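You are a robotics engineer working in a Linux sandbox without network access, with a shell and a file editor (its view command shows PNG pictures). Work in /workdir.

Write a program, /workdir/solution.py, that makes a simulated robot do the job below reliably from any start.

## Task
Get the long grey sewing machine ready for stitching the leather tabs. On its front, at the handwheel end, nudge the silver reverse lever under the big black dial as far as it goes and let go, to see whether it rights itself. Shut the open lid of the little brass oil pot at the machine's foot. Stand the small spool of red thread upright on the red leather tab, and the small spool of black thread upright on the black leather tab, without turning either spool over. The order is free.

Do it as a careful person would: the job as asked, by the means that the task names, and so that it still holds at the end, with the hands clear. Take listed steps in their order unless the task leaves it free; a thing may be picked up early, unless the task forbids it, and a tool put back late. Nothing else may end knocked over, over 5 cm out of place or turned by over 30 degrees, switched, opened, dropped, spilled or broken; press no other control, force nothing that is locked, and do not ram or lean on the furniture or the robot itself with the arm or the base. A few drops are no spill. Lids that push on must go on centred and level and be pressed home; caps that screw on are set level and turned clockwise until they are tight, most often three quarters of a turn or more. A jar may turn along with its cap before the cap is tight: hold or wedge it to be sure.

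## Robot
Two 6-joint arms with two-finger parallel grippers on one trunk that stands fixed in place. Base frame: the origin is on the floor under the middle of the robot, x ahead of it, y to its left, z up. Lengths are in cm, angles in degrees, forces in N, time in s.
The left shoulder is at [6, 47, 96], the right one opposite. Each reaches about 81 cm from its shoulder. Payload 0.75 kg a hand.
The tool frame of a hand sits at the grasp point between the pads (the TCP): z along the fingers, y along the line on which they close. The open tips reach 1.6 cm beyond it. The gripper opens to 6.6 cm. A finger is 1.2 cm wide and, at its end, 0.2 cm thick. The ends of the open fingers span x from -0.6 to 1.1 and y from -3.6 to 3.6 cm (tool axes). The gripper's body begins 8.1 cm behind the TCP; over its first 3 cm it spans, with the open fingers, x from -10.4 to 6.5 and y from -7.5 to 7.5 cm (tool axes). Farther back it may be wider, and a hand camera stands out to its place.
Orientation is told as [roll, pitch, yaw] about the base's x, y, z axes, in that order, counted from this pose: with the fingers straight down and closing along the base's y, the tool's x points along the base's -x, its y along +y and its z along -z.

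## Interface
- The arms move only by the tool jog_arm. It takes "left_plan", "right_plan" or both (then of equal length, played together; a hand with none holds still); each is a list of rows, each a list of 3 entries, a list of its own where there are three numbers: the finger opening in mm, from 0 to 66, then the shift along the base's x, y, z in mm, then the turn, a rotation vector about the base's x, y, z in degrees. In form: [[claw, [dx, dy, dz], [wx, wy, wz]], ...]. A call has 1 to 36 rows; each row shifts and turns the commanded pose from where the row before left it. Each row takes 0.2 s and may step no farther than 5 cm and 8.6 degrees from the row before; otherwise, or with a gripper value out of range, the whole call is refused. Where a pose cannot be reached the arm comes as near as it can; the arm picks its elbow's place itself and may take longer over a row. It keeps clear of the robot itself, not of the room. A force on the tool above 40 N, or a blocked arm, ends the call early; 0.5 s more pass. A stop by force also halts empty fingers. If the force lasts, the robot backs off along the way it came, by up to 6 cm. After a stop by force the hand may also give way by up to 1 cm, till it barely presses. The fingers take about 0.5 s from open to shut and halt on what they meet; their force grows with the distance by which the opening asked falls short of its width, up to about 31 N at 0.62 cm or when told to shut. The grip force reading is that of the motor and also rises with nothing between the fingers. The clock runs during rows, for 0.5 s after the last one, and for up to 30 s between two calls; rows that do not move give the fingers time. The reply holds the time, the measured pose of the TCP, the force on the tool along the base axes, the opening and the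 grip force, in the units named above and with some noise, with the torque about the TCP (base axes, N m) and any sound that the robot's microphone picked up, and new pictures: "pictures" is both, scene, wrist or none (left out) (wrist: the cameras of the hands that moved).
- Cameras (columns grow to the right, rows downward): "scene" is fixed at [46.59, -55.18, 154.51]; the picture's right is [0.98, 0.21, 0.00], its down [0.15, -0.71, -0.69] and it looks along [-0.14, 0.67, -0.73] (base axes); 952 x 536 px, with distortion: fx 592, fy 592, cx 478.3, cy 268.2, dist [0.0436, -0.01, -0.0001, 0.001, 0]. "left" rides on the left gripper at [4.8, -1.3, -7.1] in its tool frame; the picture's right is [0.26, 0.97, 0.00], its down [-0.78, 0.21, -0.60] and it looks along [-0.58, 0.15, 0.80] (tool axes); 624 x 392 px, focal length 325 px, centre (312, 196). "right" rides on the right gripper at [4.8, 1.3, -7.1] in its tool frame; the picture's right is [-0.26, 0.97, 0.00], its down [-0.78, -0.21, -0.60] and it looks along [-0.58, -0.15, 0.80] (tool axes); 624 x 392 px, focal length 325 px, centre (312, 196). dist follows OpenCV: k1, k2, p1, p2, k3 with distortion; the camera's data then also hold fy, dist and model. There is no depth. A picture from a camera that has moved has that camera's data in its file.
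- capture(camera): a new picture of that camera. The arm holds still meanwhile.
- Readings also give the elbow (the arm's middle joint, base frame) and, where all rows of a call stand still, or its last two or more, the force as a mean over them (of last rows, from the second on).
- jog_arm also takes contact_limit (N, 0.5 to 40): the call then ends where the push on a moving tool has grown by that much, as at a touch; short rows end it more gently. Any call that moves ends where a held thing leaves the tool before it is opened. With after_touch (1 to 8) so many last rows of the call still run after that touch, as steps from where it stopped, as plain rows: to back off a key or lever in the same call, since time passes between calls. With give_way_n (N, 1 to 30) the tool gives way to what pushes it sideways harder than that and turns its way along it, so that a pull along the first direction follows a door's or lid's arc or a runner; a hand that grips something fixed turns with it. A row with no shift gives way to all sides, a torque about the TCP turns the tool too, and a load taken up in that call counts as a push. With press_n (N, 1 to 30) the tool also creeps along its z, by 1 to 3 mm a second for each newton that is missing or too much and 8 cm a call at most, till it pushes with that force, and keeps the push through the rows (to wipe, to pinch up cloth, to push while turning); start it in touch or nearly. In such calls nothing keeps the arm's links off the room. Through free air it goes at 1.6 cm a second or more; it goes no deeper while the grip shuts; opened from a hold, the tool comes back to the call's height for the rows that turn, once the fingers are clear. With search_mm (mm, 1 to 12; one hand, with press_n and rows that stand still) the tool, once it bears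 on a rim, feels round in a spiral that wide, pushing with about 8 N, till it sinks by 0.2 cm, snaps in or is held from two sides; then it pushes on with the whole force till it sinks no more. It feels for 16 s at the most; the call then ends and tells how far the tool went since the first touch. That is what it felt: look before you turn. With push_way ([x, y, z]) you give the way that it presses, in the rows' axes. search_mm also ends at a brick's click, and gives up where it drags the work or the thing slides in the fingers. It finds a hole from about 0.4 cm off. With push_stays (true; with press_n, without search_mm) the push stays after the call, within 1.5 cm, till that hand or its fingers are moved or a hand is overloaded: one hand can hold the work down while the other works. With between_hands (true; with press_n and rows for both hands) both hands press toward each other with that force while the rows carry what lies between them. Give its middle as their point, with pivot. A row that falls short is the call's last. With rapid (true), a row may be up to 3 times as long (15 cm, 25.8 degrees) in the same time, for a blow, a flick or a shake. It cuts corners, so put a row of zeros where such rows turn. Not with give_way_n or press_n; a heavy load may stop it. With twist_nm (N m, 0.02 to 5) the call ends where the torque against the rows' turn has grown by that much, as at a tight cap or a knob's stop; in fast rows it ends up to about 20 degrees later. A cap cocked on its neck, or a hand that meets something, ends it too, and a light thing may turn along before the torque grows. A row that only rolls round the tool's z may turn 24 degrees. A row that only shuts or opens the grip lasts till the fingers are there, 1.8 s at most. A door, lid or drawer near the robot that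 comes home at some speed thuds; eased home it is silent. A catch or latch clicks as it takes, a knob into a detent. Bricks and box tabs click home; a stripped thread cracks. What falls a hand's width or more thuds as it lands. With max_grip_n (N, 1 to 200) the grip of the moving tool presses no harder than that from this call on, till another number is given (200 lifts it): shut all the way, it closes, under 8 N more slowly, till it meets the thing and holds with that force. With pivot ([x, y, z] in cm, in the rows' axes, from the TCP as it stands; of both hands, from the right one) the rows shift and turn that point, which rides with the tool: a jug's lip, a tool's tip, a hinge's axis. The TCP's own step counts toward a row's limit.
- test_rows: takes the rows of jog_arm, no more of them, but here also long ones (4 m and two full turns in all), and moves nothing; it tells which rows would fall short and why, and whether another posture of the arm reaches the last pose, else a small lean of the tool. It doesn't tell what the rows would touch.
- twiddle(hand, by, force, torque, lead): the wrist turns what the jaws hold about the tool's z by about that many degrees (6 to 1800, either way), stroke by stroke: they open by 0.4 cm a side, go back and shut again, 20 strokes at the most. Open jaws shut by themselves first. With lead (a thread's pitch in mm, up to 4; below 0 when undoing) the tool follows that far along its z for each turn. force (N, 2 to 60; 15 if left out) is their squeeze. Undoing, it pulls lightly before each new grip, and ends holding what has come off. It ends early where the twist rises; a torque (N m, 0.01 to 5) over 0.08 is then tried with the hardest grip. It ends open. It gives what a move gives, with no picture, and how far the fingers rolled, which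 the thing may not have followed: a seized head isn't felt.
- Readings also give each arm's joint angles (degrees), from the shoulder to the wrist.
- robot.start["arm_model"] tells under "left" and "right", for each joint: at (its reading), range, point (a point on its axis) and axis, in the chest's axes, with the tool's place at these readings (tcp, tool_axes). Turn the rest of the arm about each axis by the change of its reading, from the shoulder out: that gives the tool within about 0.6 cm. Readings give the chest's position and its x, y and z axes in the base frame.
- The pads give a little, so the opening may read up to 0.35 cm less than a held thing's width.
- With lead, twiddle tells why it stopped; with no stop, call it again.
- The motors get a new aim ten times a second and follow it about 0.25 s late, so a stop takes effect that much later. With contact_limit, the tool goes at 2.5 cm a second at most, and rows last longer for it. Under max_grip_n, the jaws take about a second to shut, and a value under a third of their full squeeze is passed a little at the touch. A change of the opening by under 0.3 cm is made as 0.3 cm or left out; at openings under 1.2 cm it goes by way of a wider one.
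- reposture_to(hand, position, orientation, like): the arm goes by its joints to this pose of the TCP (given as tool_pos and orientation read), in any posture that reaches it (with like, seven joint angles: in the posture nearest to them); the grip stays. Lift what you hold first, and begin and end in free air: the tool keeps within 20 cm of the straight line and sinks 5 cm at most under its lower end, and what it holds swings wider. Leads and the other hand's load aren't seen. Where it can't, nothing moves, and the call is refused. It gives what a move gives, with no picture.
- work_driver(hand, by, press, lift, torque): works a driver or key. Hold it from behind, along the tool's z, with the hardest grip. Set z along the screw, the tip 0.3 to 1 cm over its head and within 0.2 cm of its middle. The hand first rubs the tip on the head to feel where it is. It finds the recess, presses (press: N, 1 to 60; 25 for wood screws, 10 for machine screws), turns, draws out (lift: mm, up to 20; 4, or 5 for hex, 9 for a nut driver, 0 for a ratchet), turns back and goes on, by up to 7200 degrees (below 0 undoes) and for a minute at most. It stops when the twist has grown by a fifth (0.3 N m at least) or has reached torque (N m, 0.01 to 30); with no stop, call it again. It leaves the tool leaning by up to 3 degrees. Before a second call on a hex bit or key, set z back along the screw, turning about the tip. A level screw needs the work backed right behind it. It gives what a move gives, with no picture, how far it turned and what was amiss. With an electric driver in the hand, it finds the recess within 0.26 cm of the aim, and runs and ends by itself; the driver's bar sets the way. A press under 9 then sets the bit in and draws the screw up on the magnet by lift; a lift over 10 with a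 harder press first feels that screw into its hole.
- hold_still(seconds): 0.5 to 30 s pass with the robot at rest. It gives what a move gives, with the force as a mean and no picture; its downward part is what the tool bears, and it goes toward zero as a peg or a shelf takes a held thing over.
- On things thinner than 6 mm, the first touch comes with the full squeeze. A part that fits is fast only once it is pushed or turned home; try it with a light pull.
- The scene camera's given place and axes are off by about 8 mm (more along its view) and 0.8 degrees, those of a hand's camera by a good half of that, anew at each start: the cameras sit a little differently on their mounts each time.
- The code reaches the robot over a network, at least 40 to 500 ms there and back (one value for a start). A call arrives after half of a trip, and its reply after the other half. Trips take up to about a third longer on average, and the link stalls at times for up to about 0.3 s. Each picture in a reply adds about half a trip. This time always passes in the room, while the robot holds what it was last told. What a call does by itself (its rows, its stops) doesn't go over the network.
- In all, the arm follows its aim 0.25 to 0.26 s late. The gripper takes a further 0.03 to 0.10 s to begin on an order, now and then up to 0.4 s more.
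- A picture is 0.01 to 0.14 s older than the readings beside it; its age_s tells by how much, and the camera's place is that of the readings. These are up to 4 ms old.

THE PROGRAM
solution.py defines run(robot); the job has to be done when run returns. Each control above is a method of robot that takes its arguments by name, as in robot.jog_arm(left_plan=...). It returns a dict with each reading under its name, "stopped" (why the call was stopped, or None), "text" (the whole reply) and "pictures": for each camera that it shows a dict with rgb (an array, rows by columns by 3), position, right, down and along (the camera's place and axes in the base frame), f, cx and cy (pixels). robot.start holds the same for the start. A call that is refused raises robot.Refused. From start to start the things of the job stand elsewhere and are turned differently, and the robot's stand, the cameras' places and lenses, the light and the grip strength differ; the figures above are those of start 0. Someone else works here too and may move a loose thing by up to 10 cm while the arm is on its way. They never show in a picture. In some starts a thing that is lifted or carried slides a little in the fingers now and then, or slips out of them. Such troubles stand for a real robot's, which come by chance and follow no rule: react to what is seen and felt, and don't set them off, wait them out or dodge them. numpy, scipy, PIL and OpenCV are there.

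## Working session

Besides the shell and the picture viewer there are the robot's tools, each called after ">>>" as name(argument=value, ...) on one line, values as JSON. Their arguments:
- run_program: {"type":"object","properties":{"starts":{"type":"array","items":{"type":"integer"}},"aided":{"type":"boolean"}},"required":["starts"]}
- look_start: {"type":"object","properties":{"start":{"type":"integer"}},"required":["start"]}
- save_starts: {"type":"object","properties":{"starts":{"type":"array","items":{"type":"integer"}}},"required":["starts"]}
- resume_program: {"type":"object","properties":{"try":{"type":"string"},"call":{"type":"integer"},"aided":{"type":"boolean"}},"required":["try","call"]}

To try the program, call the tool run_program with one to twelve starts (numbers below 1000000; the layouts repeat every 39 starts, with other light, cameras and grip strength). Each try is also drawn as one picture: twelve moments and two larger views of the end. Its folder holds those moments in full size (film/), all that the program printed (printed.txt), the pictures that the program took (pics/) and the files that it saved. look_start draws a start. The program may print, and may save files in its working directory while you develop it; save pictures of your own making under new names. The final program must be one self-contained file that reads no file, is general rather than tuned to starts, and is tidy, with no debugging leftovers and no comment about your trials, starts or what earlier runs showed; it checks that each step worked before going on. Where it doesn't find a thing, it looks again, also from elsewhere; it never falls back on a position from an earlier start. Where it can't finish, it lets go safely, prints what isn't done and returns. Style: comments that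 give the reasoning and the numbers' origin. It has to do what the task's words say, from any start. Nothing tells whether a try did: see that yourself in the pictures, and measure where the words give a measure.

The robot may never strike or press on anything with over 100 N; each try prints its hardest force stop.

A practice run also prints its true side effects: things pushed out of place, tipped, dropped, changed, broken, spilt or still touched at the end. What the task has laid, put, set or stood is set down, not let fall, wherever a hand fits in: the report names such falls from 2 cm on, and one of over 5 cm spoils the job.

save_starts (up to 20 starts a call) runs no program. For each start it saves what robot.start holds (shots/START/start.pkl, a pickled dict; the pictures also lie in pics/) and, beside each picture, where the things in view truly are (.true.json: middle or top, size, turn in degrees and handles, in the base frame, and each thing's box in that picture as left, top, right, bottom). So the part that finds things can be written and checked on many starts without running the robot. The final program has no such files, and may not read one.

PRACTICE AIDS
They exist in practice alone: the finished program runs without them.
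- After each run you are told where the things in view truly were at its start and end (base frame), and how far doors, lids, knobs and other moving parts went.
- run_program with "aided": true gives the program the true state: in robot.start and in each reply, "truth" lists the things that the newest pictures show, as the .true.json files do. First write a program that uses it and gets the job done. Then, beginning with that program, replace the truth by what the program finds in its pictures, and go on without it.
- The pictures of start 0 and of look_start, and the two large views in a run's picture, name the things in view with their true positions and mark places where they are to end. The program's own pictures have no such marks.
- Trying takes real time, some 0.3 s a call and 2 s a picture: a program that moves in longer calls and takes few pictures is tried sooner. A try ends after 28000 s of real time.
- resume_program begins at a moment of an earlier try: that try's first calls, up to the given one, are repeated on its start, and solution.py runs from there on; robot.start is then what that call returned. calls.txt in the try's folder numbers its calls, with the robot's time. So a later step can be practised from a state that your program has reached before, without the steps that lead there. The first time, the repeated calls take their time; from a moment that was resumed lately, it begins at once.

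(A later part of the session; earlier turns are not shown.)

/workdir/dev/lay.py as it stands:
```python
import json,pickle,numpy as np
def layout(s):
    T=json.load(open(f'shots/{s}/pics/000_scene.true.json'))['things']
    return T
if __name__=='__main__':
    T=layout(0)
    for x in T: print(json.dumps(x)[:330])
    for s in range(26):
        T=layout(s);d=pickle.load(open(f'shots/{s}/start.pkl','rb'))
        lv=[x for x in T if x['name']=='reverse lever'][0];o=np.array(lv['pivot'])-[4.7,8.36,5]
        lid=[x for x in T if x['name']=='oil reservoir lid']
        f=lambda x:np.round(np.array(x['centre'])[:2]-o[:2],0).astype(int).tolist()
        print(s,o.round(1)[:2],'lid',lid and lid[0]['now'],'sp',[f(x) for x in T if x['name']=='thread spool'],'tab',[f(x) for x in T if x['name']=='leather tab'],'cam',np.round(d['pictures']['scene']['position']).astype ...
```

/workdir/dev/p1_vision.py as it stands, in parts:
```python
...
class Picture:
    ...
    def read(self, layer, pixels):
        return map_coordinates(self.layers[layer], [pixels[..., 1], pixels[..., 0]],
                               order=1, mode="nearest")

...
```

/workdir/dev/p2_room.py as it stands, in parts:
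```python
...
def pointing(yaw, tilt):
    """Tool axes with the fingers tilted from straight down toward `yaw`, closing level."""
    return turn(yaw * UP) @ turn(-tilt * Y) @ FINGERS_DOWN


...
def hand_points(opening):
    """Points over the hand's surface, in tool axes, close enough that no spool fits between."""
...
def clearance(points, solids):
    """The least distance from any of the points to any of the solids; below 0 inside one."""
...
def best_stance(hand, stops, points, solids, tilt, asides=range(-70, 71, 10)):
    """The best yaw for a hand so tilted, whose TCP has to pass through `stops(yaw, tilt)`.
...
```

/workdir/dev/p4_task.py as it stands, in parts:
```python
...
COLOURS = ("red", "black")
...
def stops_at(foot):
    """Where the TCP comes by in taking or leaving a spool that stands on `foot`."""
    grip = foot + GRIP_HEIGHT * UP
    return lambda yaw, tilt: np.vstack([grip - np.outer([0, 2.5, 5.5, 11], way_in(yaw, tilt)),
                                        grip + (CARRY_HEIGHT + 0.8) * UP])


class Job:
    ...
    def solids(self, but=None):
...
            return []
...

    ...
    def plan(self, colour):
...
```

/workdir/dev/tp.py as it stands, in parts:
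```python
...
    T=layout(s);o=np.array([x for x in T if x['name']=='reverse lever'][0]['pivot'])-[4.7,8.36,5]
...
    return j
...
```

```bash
        given_eye = self.told_axes.T @ (data["position"] - self.origin - self.tcp)
        view = np.array([data["right"], data["down"], data["along"]]) @ self.told_axes
        if self.camera_match < 0.85 and self.width > FULL_OPEN - 0.1:
            # The fingers stay dark while the ground behind them changes, so the palest value
            # that each pixel has had shows them best.
            self.palest = data["rgb"] if self.palest is None else np.maximum(self.palest, data["rgb"])
            shift, match = find_camera_shift(Picture(dict(data, rgb=self.palest), given_eye, view, np.zeros(3)))
            if match > self.camera_match:
                self.camera_shift, self.camera_match = shift, match
            dbg(self.side, "camera", shift, match)
        self.eye = given_eye + self.camera_shift
        picture = Picture(data, self.tcp + self.axes @ self.eye, view @ self.axes.T, self.tcp)
        for side in (1, -1):
            picture.hide(self.tcp + finger(side, self.width) @ self.axes.T)
        keep_picture(self, self.reply)  # DEBUG
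        return picture

    def look(self):
        # A resting row, unlike capture, brings the hand's pose along with the picture.
        self.play(self.rest_rows(), pictures="wrist")
        return self.picture()

    def move_origin(self, shift):
        self.origin, self.shoulder = self.origin + shift, self.shoulder - shift
        self.tcp, self.aim = self.tcp - shift, self.aim - shift

    def learn(self, fit):
        """Take over what a fit of the machine tells of its place and of the hand's lean."""
        dbg("M", self.side, self.origin + fit.values, fit.values, fit.lean, fit.in_view, fit.matched)
        self.move_origin(fit.values)
        self.lean, self.lean_spread = self.told_axes.T @ turn(fit.lean) @ self.axes, 1.5

    def play(self, rows, **options):
        """Run rows, 36 to a call."""
        for first in range(0, len(rows), 36):
            try:
                self.note(self.robot.jog_arm(**{self.side + "_plan": rows[first:first + 36]}, **options))
                fault = self.reply["stopped"] or "out of reach" in self.reply["text"] and "out of reach"
            except self.robot.Refused as refusal:
                fault = f"refused: {refusal}"
            dbg_jog(self)
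            if fault:
                self.aim, self.aim_axes = self.tcp, self.told_axes
                raise Trouble(f"the {self.side} hand's move ended early ({fault})")

    def rows_to(self, position, axes=None, step=3.0):
        """Rows for a straight move of the commanded pose, `step` cm and 6 degrees at most each."""
        told = self.aim_axes if axes is None else axes @ self.lean.T
        shift, rotation = position - self.aim, turn_between(self.aim_axes, told)
        count = int(max(1, np.ceil(np.linalg.norm(shift) / step), np.ceil(np.linalg.norm(rotation) / 6)))
        self.aim, self.aim_axes = np.array(position, float), told
        return [[10 * self.opening, (10 * shift / count).tolist(), (rotation / count).tolist()]] * count

    def rest_rows(self):
        return [[10 * self.opening, [0, 0, 0], [0, 0, 0]]]

    def go(self, position, axes=None, step=3.0):
        self.play(self.rows_to(position, axes, step))

    def settle(self, position, within, axes=None):
        """Bring the hand itself there: the soft joints trail, so the command moves by the miss."""
        for _ in range(4):
            miss = position - self.tcp
            if np.linalg.norm(miss) < within:
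                return
            if np.linalg.norm(self.aim - self.tcp) > 4.5:   # more than friction and load explain
                raise Trouble(f"something holds the {self.side} hand back")
            # Sticking joints come loose with a jerk, so the command goes a little short.
            self.go(self.aim + miss - 0.08 * unit(miss), axes, step=0.8)

    def press_down(self, step, beyond, lowest, steer=0.0):
        """Sink till the command has gone `beyond` cm farther without the hand; False if it sinks
        to the height `lowest` instead. The arm yields a cm to 9 N, and unlike the force reading,
        the stalling is not blurred by the joints' friction. The share `steer` of any sideways
        drift is taken back in each step."""
        start, height, command = self.tcp, self.tcp[2], min(self.aim[2], self.tcp[2] - 0.3)
        while self.tcp[2] > lowest:
            if command - self.aim[2] > beyond - 0.01 or self.force > 33:   # calls end at 40 N
                return True
            self.go(self.aim + steer * (start - self.tcp) * [1, 1, 0] - step * UP, step=0.25)
            if self.tcp[2] < height - 0.1:
                height, command = self.tcp[2], self.aim[2]
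        return False

    def grip(self, opening, **options):
        self.opening = opening
        self.play(self.rest_rows(), **options)

    def withdraw(self, way):
        """Rise off whatever the fingers touch, then go back along `way`."""
        # Friction holds a rising arm 1.5 below its command, so the command rises by that first.
        start = self.tcp + 1.5 * UP
        self.play(self.rows_to(start, step=0.8) + self.rows_to(start + way, step=1.5))
E
cat > dev/p4_task.py <<'E'


# ---------------------------------------------------------------------------------------------
# The job
# ---------------------------------------------------------------------------------------------

COLOURS = ("red", "black")
GRIP_HEIGHT = 3.0     # on the spool's axis: above its centre of mass, the tips well off the table
CARRY_HEIGHT = 2.2    # of the spool's foot: over tabs and bed plate, yet a slip does little harm
GRIP_FORCE = 15.0
PUSH_TILT = 48        # for lever and lid: steeper, the hand's housing nears the machine's front

# Views for finding the machine, over the robot's own deck: the TCP, the yaw and the tilt.
MACHINE_VIEWS = [((30, 26, 110), -25, 22), ((30, 16, 110), -5, 22), ((28, 8, 112), -15, 15),
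                 ((28, 34, 112), -15, 28), ((26, 20, 112), -45, 15), ((28, 40, 112), 10, 22)]
# Points to look at, spread over the free table at the handwheel end, the nearer ones first.
TABLE_POINTS = [(-8, -12), (-19, -3), (-12, -25), (1, -20), (-7, 0), (-18, -14), (0, -33),
                (-15, -36), (11, -22), (-14, 10), (10, -34), (3, -12)]

Plan = namedtuple("Plan", "merit colour hand pick put")


def way_in(yaw, tilt):
    """The direction in which a hand closes in on a spool. It is a little flatter than the
    fingers, which keeps the whole spool in the camera's view."""
    return pointing(yaw, tilt + 15)[:, 2]


def stops_at(foot):
    """Where the TCP comes by in taking or leaving a spool that stands on `foot`."""
    grip = foot + GRIP_HEIGHT * UP
    return lambda yaw, tilt: np.vstack([grip - np.outer([0, 2.5, 5.5, 11], way_in(yaw, tilt)),
                                        grip + (CARRY_HEIGHT + 0.8) * UP])


class Job:
    def __init__(self, robot):
        self.left, self.right = Hand(robot, "left"), Hand(robot, "right")
        self.machine_found = self.lever_tried = self.lid_shut = False
        self.spools, self.tabs = {}, {}     # by colour, as last seen
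        self.standing = set()               # the colours whose spools were seen on their tabs
        self.failed = []                    # plans that came to nothing

    # ----- Getting about -----

    def solids(self, but=None):
        if not self.machine_found:
            return []
        spools = [spool_solid(foot) for colour, foot in self.spools.items() if colour != but]
        return MACHINE_SOLIDS + FITTING_SOLIDS + spools + ([] if self.lid_shut else [OPEN_LID_SOLID])

    def follow_route(self, hand, position, axes):
        poses = route(hand, position, axes, hand_points(hand.opening), self.solids())
        hand.play([row for pose in poses for row in hand.rows_to(*pose, step=4.0)])

    def park(self, hand):
        """Over the robot's own deck, in front of the shoulder: clear of table and other arm."""
        position = hand.shoulder + [24, 0, 16]
        if np.linalg.norm(hand.aim - position) > 3:
            self.follow_route(hand, position, pointing(0, 0))

    def travel(self, hand, position, axes):
        self.park(self.left if hand is self.right else self.right)
        self.follow_route(hand, position, axes)

    def look_at(self, hands, point, distance, tilts):
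        """Bring a camera to that distance, with the point between the fingertips in its picture.
        The first of the hands and tilts that has room and ease is taken. Gives hand and picture."""
        for hand, tilt in itertools.product(hands, tilts):
            ahead = hand.eye + distance * unit(TIPS - hand.eye)
            stance = best_stance(hand, lambda *angles: (point - pointing(*angles) @ ahead)[None],
                                 hand_points(FULL_OPEN), self.solids(), tilt)
            if stance.room > 2.5:
                axes = pointing(stance.yaw, tilt)
                dbg("look_at", hand.side, np.array(point), distance, np.round(stance, 1))
                self.travel(hand, point - axes @ ahead, axes)
                return hand, hand.look()
        raise Trouble("no hand can look there")

    # ----- The machine -----

    @property
    def pot_top(self):
        return LID_TOP if self.lid_shut else POT_RIM

    def find_machine(self):
        hand = self.left
        for position, yaw, tilt in MACHINE_VIEWS:
            self.travel(hand, np.array(position, float), pointing(yaw, tilt))
            fit = find_machine(hand.look(), POT_RIM, hand.lean_spread)
            tag(kind="findmachine", fit=fit and tuple(fit))
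            if fit:
                hand.learn(fit)
                self.right.move_origin(hand.origin)
                self.machine_found = True
                return
        raise Trouble("the oil pot and the dial were not found")

    def sight_machine(self, hand, distance, tilt):
        """Look at pot and dial, and tell places from there on by that look. Gives the picture."""
        for point in ([0, 8, 9.5], [0, 10, 8], [0, 6, 8]):
            _, picture = self.look_at([hand], point, distance, [tilt, tilt - 10])
            fit = fit_machine(picture, self.pot_top, np.zeros(3), 2.0, hand.lean_spread + 0.5) \
                or find_machine(picture, self.pot_top, hand.lean_spread)
            tag(kind="sight", fit=fit and tuple(fit), top=self.pot_top)
            if fit:
                hand.learn(fit)
                return hand.picture()
            distance += 3
        raise Trouble("the oil pot and the dial were lost from sight")

    def pushing_axes(self, tips):
        """The left hand's axes for bringing its shut fingertips to these places on the machine."""
        points = hand_points(0)
        stance = best_stance(self.left, lambda *angles: tips - pointing(*angles) @ TIPS,
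                             points[points[:, 2] < -2], MACHINE_SOLIDS, PUSH_TILT)
        dbg("stance", np.round(stance, 1))
        if stance.room < 0.5:
            raise Trouble("the left hand has no room to push")
        return pointing(stance.yaw, stance.tilt)

    def view_lever(self, position, axes):
        """A picture from right above the paddle. The pot barely shows, so the fit gets little play."""
        hand = self.left
        hand.go(position, axes, step=1.5)
        fit = fit_machine(hand.look(), self.pot_top, np.zeros(3), 0.7, 0.7, least_in_view=-1)
        tag(kind="lever", fit=fit and tuple(fit), top=self.pot_top)
        if fit:
            hand.learn(fit)
        return hand.picture()

    def try_lever(self):
        hand = self.left
        # The slanting fingertips touch with their lower edge, 0.35 under their middle.
        spot = PADDLE + 0.35 * UP
        for distance in (26, 20):
            self.sight_machine(hand, distance, PUSH_TILT)
        axes = self.pushing_axes(spot + np.outer([-2.3, 2.5], UP))
        above = spot + [-1, 0, 2.5] - axes @ TIPS
        before = self.view_lever(above, axes)
        hand.grip(0)
        touch = spot - hand.axes @ TIPS
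        hand.settle(touch + 0.9 * UP, 0.3)
        dbg("tips", hand.tips)
        # The paddle sinks by 2.2. A hand that stalls in the first half of that has met a stiff
        # spring and presses on; one that sinks by half as much again has slipped off.
        stalled = hand.press_down(0.5, 1.0, touch[2] - 3.3)
        if stalled and hand.tcp[2] > touch[2] - 1.3:
            stalled = hand.press_down(0.5, 2.0, touch[2] - 3.3)
        dbg("tips", hand.tips, stalled)
        if not stalled or hand.tcp[2] > touch[2] - 1.3:
            raise Trouble("the lever was not felt to reach its stop")
        self.lever_tried = True
        hand.go(above + 1.5 * UP, step=0.7)
        hand.grip(FULL_OPEN)
        swing = lever_swing(before, self.view_lever(hand.aim + above - hand.tcp, axes))
        dbg("swing", swing, DEBUG[-1][1].max())
        print("The reverse lever went to its stop and was let go;",
              "the picture does not tell whether it righted itself." if swing is None else
              "it righted itself." if swing < 7 else f"it stayed {swing} degrees down.")

    def shut_lid(self):
        hand = self.left
        # The lid reaches 5.9 from its hinge; the fingertips push it at 4, a little on the near side.
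        angles = np.radians([120, 100, 85, 70, 55, 40, 30])
        arc = LID_HINGE + np.c_[np.full(len(angles), -0.4), -4 * np.cos(angles), 4 * np.sin(angles)]
        behind = np.array([-0.4, 6.3, 10.3])   # in the gap between the open lid and the dial
        picture = self.sight_machine(hand, 20, PUSH_TILT)
        dbg("open lid looks shut", lid_looks_shut(picture), np.round(DEBUG[-1][1:], 2))
        axes = self.pushing_axes(np.vstack([behind, arc, arc[-1] - 1.5 * UP]))
        hand.grip(0)
        hand.go(behind + [-3.5, 0, 1] - axes @ TIPS, axes, step=1.5)
        tips = hand.axes @ TIPS
        hand.settle(behind - tips, 0.35)
        dbg("tips", hand.tips)
        lag = (hand.aim - hand.tcp) * X - 0.3 * Y
        hand.play([row for point in arc for row in hand.rows_to(point - tips + lag, step=0.5)])
        hand.press_down(0.5, 1.5, LID_TOP - 0.8 - tips[2])
        if hand.tips[2] > LID_TOP + 1.2:   # a stiff hinge
            hand.press_down(0.5, 1.5, LID_TOP - 0.8 - tips[2])
        dbg("tips", hand.tips)
        hand.withdraw(np.array([-1, 0, 2.5]))
        hand.go(hand.aim + [-5, 2, 2], step=1.5)
        hand.grip(FULL_OPEN)
        self.lid_shut = True                # the fit below needs the height of the shut pot
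        try:
            self.lid_shut = lid_looks_shut(self.sight_machine(hand, 26, 35))
            tag(kind="lid")
            dbg("lid looks shut", self.lid_shut, np.round(DEBUG[-1][1:], 2))
        except Trouble:
            self.lid_shut = False
        if not self.lid_shut:
            raise Trouble("the lid does not look shut")
        print("The oil pot is shut.")

    # ----- Finding spools and tabs -----

    def search(self, hand, picture):
        """Note the spools and tabs that this picture shows and that are not known yet."""
        spools = find_spools(picture, hand.lean_spread)
        for colour in COLOURS:
            if colour in spools:
                self.spools.setdefault(colour, spools[colour])
            tab = self.tabs.get(colour) or find_tab(picture, colour, hand.lean_spread)
            if tab:
                self.tabs[colour] = tab
        dbg("search", {c: np.round(f, 1).tolist() for c, f in spools.items()}, {c: np.round([*t.middle, t.yaw], 1).tolist() for c, t in self.tabs.items()})
        tag(kind="search", spools=spools, tabs={c: tuple(t) for c, t in self.tabs.items()})

    def survey(self):
        """Look over the table till both spools and both tabs are known, or there is no more of it."""
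        for point in TABLE_POINTS:
            if len(self.spools) == len(self.tabs) == 2:
                return
            try:
                self.search(*self.look_at([self.right, self.left], np.r_[point, 3], 32, [10, 25]))
            except Trouble as trouble:
                print(f"Passing over one view: {trouble}.")

    def sight_spool(self, hand, picture, colour):
        """Find a spool anew in this picture. Gives how far it is from where it was thought to be."""
        before = self.spools.pop(colour)
        foot = fit_spool(picture, colour, before, 0.7)
        if foot is None:
            foot = find_spools(picture, 1.0).get(colour)
        tag(kind="spool", colour=colour, before=before, foot=foot)
        dbg("spool", colour, before, foot)
        if foot is None:
            raise Trouble(f"the {colour} spool is not where it was")
        self.spools[colour] = foot
        return np.linalg.norm(foot - before)

    def sight_tab(self, hands, colour):
        """Take a close look at a tab. Gives the hand and the picture."""
        hand, picture = self.look_at(hands, self.tabs[colour].middle + 3 * UP, 22, [10, 25, 40])
        before = self.tabs.pop(colour)
        tab = fit_tab(picture, colour, before, 1.0, 0.6) or find_tab(picture, colour, 1.0)
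        tag(kind="tab", colour=colour, before=tuple(before), tab=tab and tuple(tab))
        dbg("tab", colour, np.r_[before], tab and np.r_[tab])
        if not tab:
            raise Trouble(f"the {colour} tab is not where it was")
        self.tabs[colour] = tab
        return hand, picture

    def inspect(self, colour):
        """See, in one picture of both, whether the spool stands with its whole foot on its tab."""
        self.standing.discard(colour)
        hand, picture = self.sight_tab([self.right, self.left], colour)
        self.sight_spool(hand, picture, colour)
        tag(kind="inspect")
        tab = self.tabs[colour]
        along, across, _ = np.abs((self.spools[colour] - tab.middle) @ turn(tab.yaw * UP))
        dbg("INSPECT", colour, (self.spools[colour] - tab.middle) @ turn(tab.yaw * UP))
        rim = SPOOL_RADIUS + 0.3   # 0.3 for what the picture leaves in doubt
        if along + rim > TAB_LENGTH / 2 or across + rim > TAB_WIDTH / 2:
            raise Trouble(f"the {colour} spool is not well on its tab")
        self.standing.add(colour)

    # ----- Moving a spool -----

    def plan(self, colour):
        """The best hand and stances. The tilt stays the same, so the spool stays upright, and both
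        stances turn to the same side, so the wrist need not pass through straight between them."""
        plans, points, solids = [], hand_points(FULL_OPEN), self.solids(but=colour)
        for hand, tilt, side in itertools.product((self.right, self.left), range(10, 56, 5), (1, -1)):
            pick, put = (best_stance(hand, stops_at(foot), points, solids, tilt, range(0, 71 * side, 10 * side))
                         for foot in (self.spools[colour], self.tabs[colour].middle))
            # 20 degrees show the spool well; from 50 on the camera comes near the table. The right
            # hand has done the looking. What has failed before is not tried again so readily.
            cost = 0.02 * abs(tilt - 20) + 0.1 * max(tilt - 50, 0) + (hand is self.left)
            cost += 0.4 * sum((plan.colour, plan.hand, plan.pick.tilt) == (colour, hand, tilt) for plan in self.failed)
            plans.append(Plan(min(pick.merit, put.merit) - cost, colour, hand, pick, put))
        return max(plans, key=lambda plan: plan.merit)

    def approach(self, colour):
        """Come up to a spool, planning anew till it is seen where the plan has it. Gives the plan."""
        for _ in range(4):
            plan = self.plan(colour)
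            dbg("PLAN", plan.colour, plan.hand.side, np.round(plan.pick, 1), np.round(plan.put, 1))
            if min(plan.pick.room, plan.put.room) < 0:
                break
            yaw, tilt = plan.pick.yaw, plan.pick.tilt
            self.travel(plan.hand, self.spools[colour] + GRIP_HEIGHT * UP - 11 * way_in(yaw, tilt), pointing(yaw, tilt))
            if self.sight_spool(plan.hand, plan.hand.look(), colour) < max(0.8, min(plan.pick.room - 2, 2.5)):
                return plan
        raise Trouble(f"no hand gets at the {colour} spool")

    def take(self, plan):
        """Close in with a look at each stage, and grip. Gives the spool's foot and axis in tool axes."""
        hand, colour = plan.hand, plan.colour
        hand.go(self.spools[colour] + GRIP_HEIGHT * UP - 5.5 * way_in(plan.pick.yaw, plan.pick.tilt), step=1.5)
        for stage in range(4):
            if self.sight_spool(hand, hand.look(), colour) > 1.5:
                raise Trouble(f"the {colour} spool has moved")
            grip = self.spools[colour] + GRIP_HEIGHT * UP
            dbg("miss", (grip - hand.tcp) @ hand.axes)
            if np.linalg.norm(grip - hand.tcp) < 0.4 or stage == 3:
                break
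            hand.settle(grip, 0.3)
        hand.grip(0, max_grip_n=GRIP_FORCE)
        self.check_hold(hand, colour)
        return self.sight_held(hand, hand.look(), hand.axes.T @ (self.spools[colour] - hand.tcp), hand.axes[2])

    def check_hold(self, hand, colour):
        if not hand.holds:
            raise Trouble(f"the {colour} spool is not in the fingers")

    def sight_held(self, hand, picture, foot, axis):
        """How the spool sits in the fingers now, or, failing that, how it sat; in tool axes."""
        seen = fit_held_spool(picture, hand.tcp + hand.axes @ foot, hand.axes @ axis)
        tag(kind="held", foot=seen and seen[0], axis=seen and seen[1])
        dbg("held", foot, seen and hand.axes.T @ (seen[0] - hand.tcp), seen and np.degrees(seen[1][:2]), DEBUG[-1][1])
        return (hand.axes.T @ (seen[0] - hand.tcp), hand.axes.T @ seen[1]) if seen else (foot, axis)

    def carry(self, plan, foot, axis):
        """Bring the held spool over its tab, low and slowly. Gives where the TCP has to set it down."""
        hand, colour = plan.hand, plan.colour
        axes = pointing(plan.put.yaw, plan.put.tilt)
        height = hand.tcp[2] + CARRY_HEIGHT
        hand.settle(np.r_[hand.tcp[:2], height], 0.7)
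        self.check_hold(hand, colour)
        spool = foot + cylinder(0 * axis, SPOOL_HEIGHT * axis, SPOOL_RADIUS)
        over = np.r_[(self.tabs[colour].middle - axes @ foot)[:2], height]
        points = np.vstack([hand_points(hand.width), spool])
        for position, turned in route(hand, over, axes, points, self.solids(but=colour), level=True):
            hand.go(np.r_[position[:2], hand.aim[2] + 0.7 * (height - hand.tcp[2])], turned, step=1.5)
            self.check_hold(hand, colour)
        picture = hand.look()
        foot, axis = self.sight_held(hand, picture, foot, axis)
        picture.hide(hand.tcp + (foot + cylinder(0 * axis, SPOOL_HEIGHT * axis, SPOOL_RADIUS)) @ hand.axes.T)
        tab = fit_tab(picture, colour, self.tabs[colour], 1.0, 0.25)
        tag(kind="over", colour=colour, before=tuple(self.tabs[colour]), tab=tab and tuple(tab))
        dbg("tab", np.r_[self.tabs[colour]], tab and np.r_[tab])
        if tab:
            self.tabs[colour] = tab
        return self.tabs[colour].middle - hand.axes @ foot

    def let_go(self, hand, lowest):
        """Lower what the hand holds till it rests, take the weight of the arm off it, and open."""
        stalled = hand.press_down(0.35, 0.7, lowest, steer=0.5)
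        dbg("down", hand.tcp, lowest, stalled)
        hand.go(np.r_[hand.aim[:2], hand.tcp[2] - 0.3])
        hand.grip(FULL_OPEN)

    def move_spool(self, colour):
        self.sight_tab([self.plan(colour).hand], colour)
        plan = self.approach(colour)
        hand, stance = plan.hand, plan.pick
        try:
            foot, axis = self.take(plan)
            rest = self.carry(plan, foot, axis)
            stance = plan.put
            hand.settle(np.r_[rest[:2], hand.tcp[2]], 0.5)
            hand.settle(rest + 1.0 * UP, 0.4)
            self.let_go(hand, rest[2] - 1.5)
            dbg("rest", hand.tcp - rest)
            self.spools[colour] = hand.tcp + hand.axes @ foot
        except Trouble as trouble:
            dbg("TROUBLE in move", trouble)
            self.failed.append(plan)
            if hand.holds:
                self.let_go(hand, 1.8)
            if hand.opening == 0:
                self.spools[colour] = hand.tcp * [1, 1, 0]
            hand.look(); tag(kind="trouble")  # DEBUG
            raise
        finally:
            hand.grip(FULL_OPEN)
            hand.withdraw(-11 * turn(-15 * hand.axes[:, 1]) @ hand.axes[:, 2])

    def stand_next_spool(self):
        self.survey()
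        known = [colour for colour in COLOURS if colour in self.spools and colour in self.tabs]
        plans = [self.plan(colour) for colour in known if colour not in self.standing]
        if not plans:
            raise Trouble("a spool or a tab was not found")
        colour = max(plans, key=lambda plan: plan.merit).colour
        self.move_spool(colour)
        # The other spool is looked at again, too: it may have been knocked or moved meanwhile.
        for each in [colour, *self.standing]:
            self.inspect(each)


def persist(step, done, tries):
    for _ in range(tries):
        if not done():
            try:
                step()
            except Trouble as trouble:
                dbg("TROUBLE", trouble)
                print(f"Trouble: {trouble}.")


def run(robot):
    try:
        job = Job(robot)
        persist(job.find_machine, lambda: job.machine_found, 2)
        persist(job.try_lever, lambda: job.lever_tried, 1)
        persist(job.shut_lid, lambda: job.lid_shut, 1)
        job.search(job.right, job.sight_machine(job.right, 29, 35))
        persist(job.stand_next_spool, lambda: len(job.standing) == 2, 6)
        job.park(job.right)
        job.park(job.left)
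        print(job.standing)
    finally:
        dump()
E
python3 - <<'E'
s=open('/workdir/dev/p0_debug.py').read()
s=s.replace('''    r = dict(reply); r["pictures"] = {h.side: dict(reply["pictures"][h.side])}
    PICS.append((h.side, r, h.camera_shift, h.lean, len(LOG) - 2, {}))''','''    if PICS and PICS[-1][4] == len(LOG) - 2 and PICS[-1][0] == h.side:
        return
    r = dict(reply); r["pictures"] = {h.side: dict(reply["pictures"][h.side])}
    PICS.append((h.side, r, h.camera_shift, h.lean, len(LOG) - 2, {"origin": h.origin}))''')
s=s.replace('np.round(h.force).astype(int)','np.round(r[h.side + "_wrist_force"]).astype(int)')
s=s.replace('r["stopped"] or "",','r["stopped"] or "", [v for k, v in r.items() if "reach" in k] or "",')
s=s.replace('''o.append(f"sp{x['centre']}t{x['tilt']}".replace(" ", ""))''','''o.append(f"sp{np.round(x['centre'] - origin, 1).tolist()}t{x['tilt']}".replace(" ", ""))''')
s=s.replace("def truth_line(rep):\n    o = []\n","def truth_line(rep):\n    o = []\n    for x in rep.get('truth', []):\n        if x['name'] == 'reverse lever':\n            TRUE['o'] = np.array(x['pivot']) - [4.7, 8.36, 5]\n    origin = TRUE.get('o', np.zeros(3))\n")
open('/workdir/dev/p0_debug.py','w').write(s)
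s=open('/workdir/dev/p1_vision.py').read()
s=s.replace('''    fit = fit_outlines(picture, lambda values: spool_parts(values[:3], axis_of(values)),
                       np.r_[foot, 0, 0], [1, 1, 1, 10, 10], 0.01, 0.6)
''','''    whole = copy.copy(picture)
    whole.hidden = np.zeros_like(picture.hidden)   # from the camera, the spool is before the fingers
    fit = fit_outlines(whole, lambda values: spool_parts(values[:3], axis_of(values)),
                       np.r_[foot, 0, 0], [1, 1, 1, 10, 10], 0.01, 0.6)
''').replace("import itertools","import copy\nimport itertools")
open('/workdir/dev/p1_vision.py','w').write(s)
s=open('/workdir/dev/lg.py').read()
s=s.replace('''    pic=Picture(c,p+A@(R.T@(c['position']-p)+sh)''','''    eye=R.T@(c['position']-p)+sh;p=p-e[5].get('origin',np.array([0,0,82]))
    pic=Picture(c,p+A@eye''')
s=s.replace("machine_parts(t['fit'][0])","machine_parts(t['fit'][0],t.get('top',6.5))")
s=s.replace("if k=='spool':","if k in('spool','inspect'):").replace("t.get('axis',UP)","UP if t.get('axis') is None else t['axis']").replace("elif k=='tab':","elif k in('tab','over'):")
open('/workdir/dev/lg.py','w').write(s)
E
sh dev/build.sh
cat > dev/tp.py <<'E'
import sys,time,types
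sys.path.insert(0,'dev')
exec(open('solution.py').read())
from lay import layout
def fake(s):
    T=layout(s);o=np.array([x for x in T if x['name']=='reverse lever'][0]['pivot'])-[4.7,8.36,5]
    j=Job.__new__(Job);j.machine_found=j.lid_shut=True;j.failed=[]
    for sd,y in(('left',47),('right',-47)):
        setattr(j,sd,types.SimpleNamespace(side=sd,shoulder=np.array([6,y,96.])-o,lean=np.eye(3),eye=np.array([4.8,1.3*-np.sign(y),-7.1])))
    j.spools=dict(zip(COLOURS,[np.r_[x['centre'][:2],82]-o for x in T if x['name']=='thread spool']))
    j.tabs=dict(zip(COLOURS,[Tab(np.r_[x['centre'][:2],82.3]-o,0) for x in T if x['name']=='leather tab']))
    return j
if __name__=='__main__':
  for s in range(26):
    j=fake(s);t0=time.time();line=f'{s:2d}'
    for c in COLOURS:
        p=j.plan(c);a,b=p.pick,p.put
        line+=f" | {p.hand.side[0]} m{p.merit:5.1f} t{a.tilt} y{a.yaw:4.0f} r{a.room:4.1f} e{ease(p.hand,stops_at(j.spools[c])(a.yaw,a.tilt),pointing(a.yaw,a.tilt)):4.1f} put y{b.yaw:4.0f} r{b.room:4.1f}"
    spot=PADDLE+.35*UP;tips=spot+np.outer([-2.3,2.5],UP);pts=hand_points(0)
    st=best_stance(j.left,lambda *a:tips-pointing(*a)@TIPS,pts[pts[:,2]<-2],MACHINE_SOLIDS,48)
    print(line,'lever',np.round(st,1)[:3],round(time.time()-t0,1))
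E
python3 dev/tp.py
```

```text
 0 | r m  3.0 t20 y  50 r 9.6 e 8.8 put y  36 r10.9 | r m  1.1 t50 y  63 r 2.0 e 3.3 put y  84 r 3.9 lever [  2.6   3.  -12.1] 0.8
 1 | r m  3.0 t20 y  41 r 7.1 e 3.7 put y  31 r15.7 | r m  2.6 t35 y  52 r 4.8 e 2.7 put y  56 r 8.4 lever [ 2.7  3.1 -7.2] 0.6
 2 | r m  3.0 t20 y  26 r 3.4 e 8.3 put y  43 r12.5 | r m  2.7 t20 y  26 r 2.9 e 5.6 put y  60 r13.0 lever [ 2.7  3.  -9.5] 0.7
 3 | r m  3.0 t20 y  45 r 4.1 e 7.8 put y  34 r 5.5 | r m  2.8 t15 y  56 r 3.3 e 8.1 put y  64 r12.5 lever [  2.6   3.  -12.1] 1.0
 4 | r m  3.0 t20 y  39 r 7.0 e 9.2 put y  58 r 8.0 | r m  2.8 t30 y  49 r 4.0 e 7.4 put y  66 r13.2 lever [ 2.6  3.1 -7.4] 0.7
 5 | r m  1.9 t50 y  59 r 3.5 e 4.3 put y  77 r21.8 | r m  2.7 t35 y  55 r 6.0 e 4.0 put y  66 r13.5 lever [ 2.6  3.1 -7.4] 0.7
 6 | r m  3.0 t20 y  47 r13.8 e 6.0 put y  32 r15.6 | r m  2.2 t30 y  25 r 2.7 e 7.8 put y  59 r 4.3 lever [  2.6   3.  -10.3] 0.9
 7 | r m  2.8 t20 y  26 r 2.8 e 9.0 put y  34 r 6.4 | r m  3.0 t20 y  43 r10.1 e 6.7 put y  59 r13.1 lever [  2.6   3.  -10.3] 0.6
 8 | r m  3.0 t20 y  40 r 3.4 e 9.3 put y  40 r15.7 | r m  1.7 t20 y  44 r 1.7 e 6.5 put y  62 r12.1 lever [ 2.6  3.1 -6.5] 1.0
 9 | r m  0.1 t45 y  57 r 0.9 e 3.0 put y  68 r11.3 | r m  2.2 t35 y  44 r 2.8 e 2.4 put y  79 r12.7 lever [  2.6   3.  -10.3] 1.0
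10 | r m -0.1 t55 y  60 r 1.4 e 3.4 put y  83 r 7.9 | r m  3.0 t20 y  54 r13.8 e 8.7 put y  64 r12.8 lever [  2.6   3.  -12.1] 0.8
11 | r m  0.5 t35 y  62 r 1.4 e 2.1 put y  49 r 6.4 | r m  2.6 t35 y  49 r 3.2 e 5.6 put y  62 r13.8 lever [ 2.6  3.1 -5. ] 0.7
12 | r m  2.4 t30 y  42 r 3.1 e 2.3 put y  35 r14.0 | r m  2.8 t30 y  40 r 3.3 e 3.8 put y  56 r14.0 lever [ 2.7  3.1 -7.2] 0.5
13 | r m  3.0 t20 y  41 r14.3 e 5.0 put y  54 r 6.6 | r m  3.0 t20 y  50 r 7.6 e 8.8 put y  64 r12.8 lever [  2.6   3.  -12.1] 0.7
14 | r m  3.0 t20 y  32 r 6.8 e 7.6 put y  49 r 9.3 | r m  2.7 t30 y  53 r 3.0 e 2.7 put y  64 r13.3 lever [  2.6   3.  -12.1] 0.8
15 | r m  2.9 t25 y  39 r 3.2 e 8.6 put y  41 r 4.9 | r m  3.0 t20 y  51 r 5.2 e 9.9 put y  64 r12.8 lever [  2.6   3.  -12.1] 0.7
16 | r m  3.0 t20 y  32 r10.2 e 9.0 put y  43 r 9.4 | r m  3.0 t20 y  57 r13.9 e 9.7 put y  64 r12.8 lever [  2.6   3.  -12.1] 0.6
17 | r m  3.0 t20 y  34 r 6.7 e 8.8 put y  38 r14.5 | r m  2.8 t30 y  44 r 3.0 e 6.8 put y  64 r13.3 lever [  2.6   3.  -12.1] 0.8
18 | r m  3.0 t20 y  55 r18.6 e 6.4 put y  45 r19.6 | r m -0.0 t40 y  45 r 0.4 e 3.7 put y  84 r 3.9 lever [  2.6   3.  -12.1] 0.9
19 | r m  3.0 t20 y  57 r 6.6 e 8.0 put y  48 r12.7 | r m  2.2 t20 y  59 r 2.7 e 6.8 put y  66 r 8.1 lever [ 2.6  3.1 -7.4] 1.1
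20 | r m  1.8 t50 y  11 r 2.9 e 2.8 put y  14 r 4.9 | r m  3.0 t20 y  29 r13.8 e 5.0 put y  59 r13.1 lever [  2.6   3.  -10.3] 0.8
21 | r m  2.9 t20 y  47 r 3.4 e 6.3 put y  44 r 6.9 | r m  2.4 t15 y  73 r 3.2 e11.4 put y  64 r12.5 lever [  2.6   3.  -12.1] 1.0
22 | r m  3.0 t20 y  33 r13.6 e 7.1 put y  41 r 7.0 | r m  2.6 t35 y  44 r 3.2 e 3.3 put y  64 r13.6 lever [  2.6   3.  -12.1] 0.7
23 | r m  3.0 t20 y  26 r13.2 e 5.3 put y  44 r10.9 | r m  3.0 t20 y  44 r 4.7 e 9.9 put y  59 r13.1 lever [  2.6   3.  -10.3] 0.6
24 | r m  3.0 t20 y  32 r15.9 e 4.6 put y  52 r11.3 | r m  2.3 t35 y  37 r 2.6 e 3.0 put y  72 r13.1 lever [ 2.6  3.1 -6.5] 0.7
25 | r m  3.0 t20 y  26 r 5.2 e 7.1 put y  46 r 4.0 | r m  2.8 t30 y  37 r 3.3 e 6.8 put y  58 r13.9 lever [  2.6   2.9 -13.6] 0.7
```

```bash
cd /workdir; cat > dev/z6.py <<'E'
exec(open('dev/tp.py').read().split("if __name__")[0])
names=['foot','pillar','wheel','hub','dial','pot','lever']
for s,c in[(9,'red'),(10,'red'),(11,'red'),(18,'black'),(8,'black'),(0,'black'),(20,'red')]:
    j=fake(s);o=[k for k in COLOURS if k!=c][0];j.spools[o]=j.tabs[o].middle
    p=j.plan(c);a=p.pick;pts=hand_points(6.6);ax=pointing(a.yaw,a.tilt)
    cl=stops_at(j.spools[c])(a.yaw,a.tilt)[:,None]+pts@ax.T
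    r=[clearance(cl,[x]) for x in j.solids(but=c)];k=int(np.argmin(r))
    d=np.array([[clearance(q[None],[j.solids(but=c)[k]]) for q in st] for st in cl]);i=np.unravel_index(d.argmin(),d.shape)
    print(s,j.spools[c][:2].round(1),p.hand.side,np.round(a,1),(names+['sp'])[k],i[0],pts[i[1]].round(1),'put',np.round(p.put,1))
    for t in range(20,56,5):
        b=best_stance(j.right,stops_at(j.spools[c]),pts,j.solids(but=c),t);print('   ',t,round(b.yaw),round(b.room,1),end=';')
    print()
E
python3 dev/z6.py
```

```text
9 [-0.6 -8.5] right [ 1.9  2.3 16.9 50. ] pot 0 [-1.   4.7 -1. ] put [ 2.5  7.9 17.6 50. ]
    20 57 -0.6;    25 57 -0.1;    30 57 -0.0;    35 67 0.3;    40 17 0.9;    45 17 2.0;    50 17 2.3;    55 17 2.3;
10 [  3.1 -10.6] right [ 1.1  1.4 60.5 55. ] wheel 0 [-9.6  0.8 -8.9] put [ 2.4 19.5 82.5 55. ]
    20 0 -inf;    25 40 -1.6;    30 40 -1.5;    35 40 -1.4;    40 50 -1.0;    45 60 -0.2;    50 60 0.4;    55 60 1.4;
11 [ -2.5 -13.7] right [ 2.9  3.  42.  35. ] wheel 0 [-9.6 -0.8 -8.9] put [ 2.9 11.8 49.5 35. ]
    20 0 -inf;    25 0 -inf;    30 42 1.8;    35 42 3.0;    40 42 4.1;    45 22 5.2;    50 22 6.4;    55 22 7.2;
18 [ 0.2 -6.3] right [ 0.4  0.4 44.9 40. ] wheel 0 [ -9.6  -2.3 -10.6] put [ 2.7  8.7 84.3 40. ]
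    20 0 -inf;    25 0 -inf;    30 45 0.1;    35 45 0.3;    40 45 0.4;    45 35 0.6;    50 65 0.4;    55 65 0.9;
8 [-5.5 -7.9] right [ 2.9  2.9 44.2 20. ] pillar 0 [-10.7  -2.3 -10.6] put [ 3.  12.9 62.  20. ]
    20 44 2.9;    25 44 3.2;    30 44 3.7;    35 44 4.4;    40 24 5.0;    45 24 4.9;    50 24 4.8;    55 24 3.5;
0 [ -1.  -10.2] right [ 2.7  3.7 23.1 50. ] wheel 0 [-9.6 -2.3 -8.9] put [ 2.7 15.7 44.3 50. ]
    20 63 -0.1;    25 73 0.4;    30 73 0.5;    35 83 0.9;    40 13 1.7;    45 13 2.9;    50 23 3.7;    55 23 3.1;
20 [  0.8 -14.6] right [ 2.6  3.6 51.1 45. ] wheel 0 [-9.6  0.8 -8.9] put [ 2.7 12.9 64.1 45. ]
    20 1 1.2;    25 1 1.4;    30 1 1.5;    35 -9 1.8;    40 51 2.5;    45 51 3.6;    50 11 3.3;    55 11 4.4;
```

```bash
cd /workdir; cat > dev/z6.py <<'E'
exec(open('dev/tp.py').read().split("if __name__")[0])
for s,c in[(9,'red'),(10,'red'),(18,'black')]:
    j=fake(s);o=[k for k in COLOURS if k!=c][0];j.spools[o]=j.tabs[o].middle
    for op in(6.6,5):
      pts=hand_points(op)
      for h in(j.right,j.left):
        print(s,op,h.side,end=' ')
        for t in range(20,61,5):
            b=best_stance(h,stops_at(j.spools[c]),pts,j.solids(but=c),t,range(-100,101,5));print(f'{t}:{b.yaw:.0f}/{b.room:.1f}',end='  ')
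        print()
E
python3 dev/z6.py; grep PLAN runs/007_start18/dbg.txt runs/007_start10/dbg.txt
```

```text
9 6.6 right 20:52/-0.5  25:52/-0.1  30:62/0.2  35:62/0.3  40:12/1.0  45:17/2.0  50:17/2.3  55:17/2.3  60:57/3.1  
9 6.6 left 20:0/-inf  25:0/-inf  30:0/-inf  35:0/-inf  40:0/-inf  45:0/-inf  50:0/-inf  55:0/-inf  60:-37/-1.3  
9 5 right 20:52/-0.5  25:52/-0.1  30:62/0.2  35:62/0.3  40:2/1.3  45:12/2.1  50:17/2.8  55:17/2.7  60:57/3.1  
9 5 left 20:0/-inf  25:0/-inf  30:0/-inf  35:0/-inf  40:0/-inf  45:0/-inf  50:0/-inf  55:0/-inf  60:-37/-1.0  
10 6.6 right 20:0/-inf  25:40/-1.6  30:40/-1.5  35:40/-1.4  40:50/-1.0  45:55/-0.2  50:60/0.4  55:60/1.4  60:60/2.5  
10 6.6 left 20:0/-inf  25:0/-inf  30:0/-inf  35:0/-inf  40:0/-inf  45:-40/-1.6  50:-25/-0.8  55:-20/-0.6  60:-15/-0.1  
10 5 right 20:0/-inf  25:40/-1.6  30:40/-1.5  35:40/-1.4  40:50/-1.0  45:55/-0.2  50:60/0.4  55:60/1.4  60:60/2.5  
10 5 left 20:0/-inf  25:0/-inf  30:0/-inf  35:0/-inf  40:0/-inf  45:-45/-1.5  50:-30/-0.7  55:-15/0.1  60:-10/0.6  
18 6.6 right 20:0/-inf  25:0/-inf  30:45/0.1  35:45/0.3  40:45/0.4  45:30/0.4  50:60/0.6  55:65/0.9  60:65/1.4  
18 6.6 left 20:0/-inf  25:-45/-2.4  30:-40/-1.8  35:-45/-1.9  40:-45/-1.9  45:-10/-1.4  50:-10/-1.3  55:0/-1.0  60:5/-0.5  
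18 5 right 20:0/-inf  25:0/-inf  30:45/0.1  35:45/0.3  40:45/0.4  45:25/0.8  50:25/0.9  55:65/1.0  60:65/1.2  
18 5 left 20:0/-inf  25:-45/-2.4  30:-20/-0.9  35:-20/-1.0  40:-25/-1.2  45:-10/-0.7  50:-10/-0.6  55:0/-0.3  60:0/-0.2  
runs/007_start18/dbg.txt:PLAN red right [3.0, 17.9, 54.2, 20.0] [3.0, 18.2, 44.1, 20.0]
runs/007_start18/dbg.txt:PLAN black right [0.4, 0.6, 34.8, 50.0] [3.0, 10.4, 64.2, 50.0]
runs/007_start10/dbg.txt:PLAN black right [3.0, 13.7, 53.6, 20.0] [3.0, 12.1, 63.9, 20.0]
runs/007_start10/dbg.txt:PLAN red right [1.2, 1.8, 79.6, 60.0] [3.0, 19.9, 41.9, 60.0]
runs/007_start10/dbg.txt:PLAN red right [1.2, 1.9, 79.6, 60.0] [3.0, 19.9, 41.9, 60.0]
runs/007_start10/dbg.txt:PLAN red right [1.1, 1.8, 79.6, 60.0] [3.0, 19.9, 41.9, 60.0]
runs/007_start10/dbg.txt:PLAN red right [1.3, 1.9, 79.6, 60.0] [3.0, 19.9, 41.9, 60.0]
runs/007_start10/dbg.txt:PLAN red right [1.2, 1.8, 79.7, 60.0] [3.0, 19.9, 41.9, 60.0]
```

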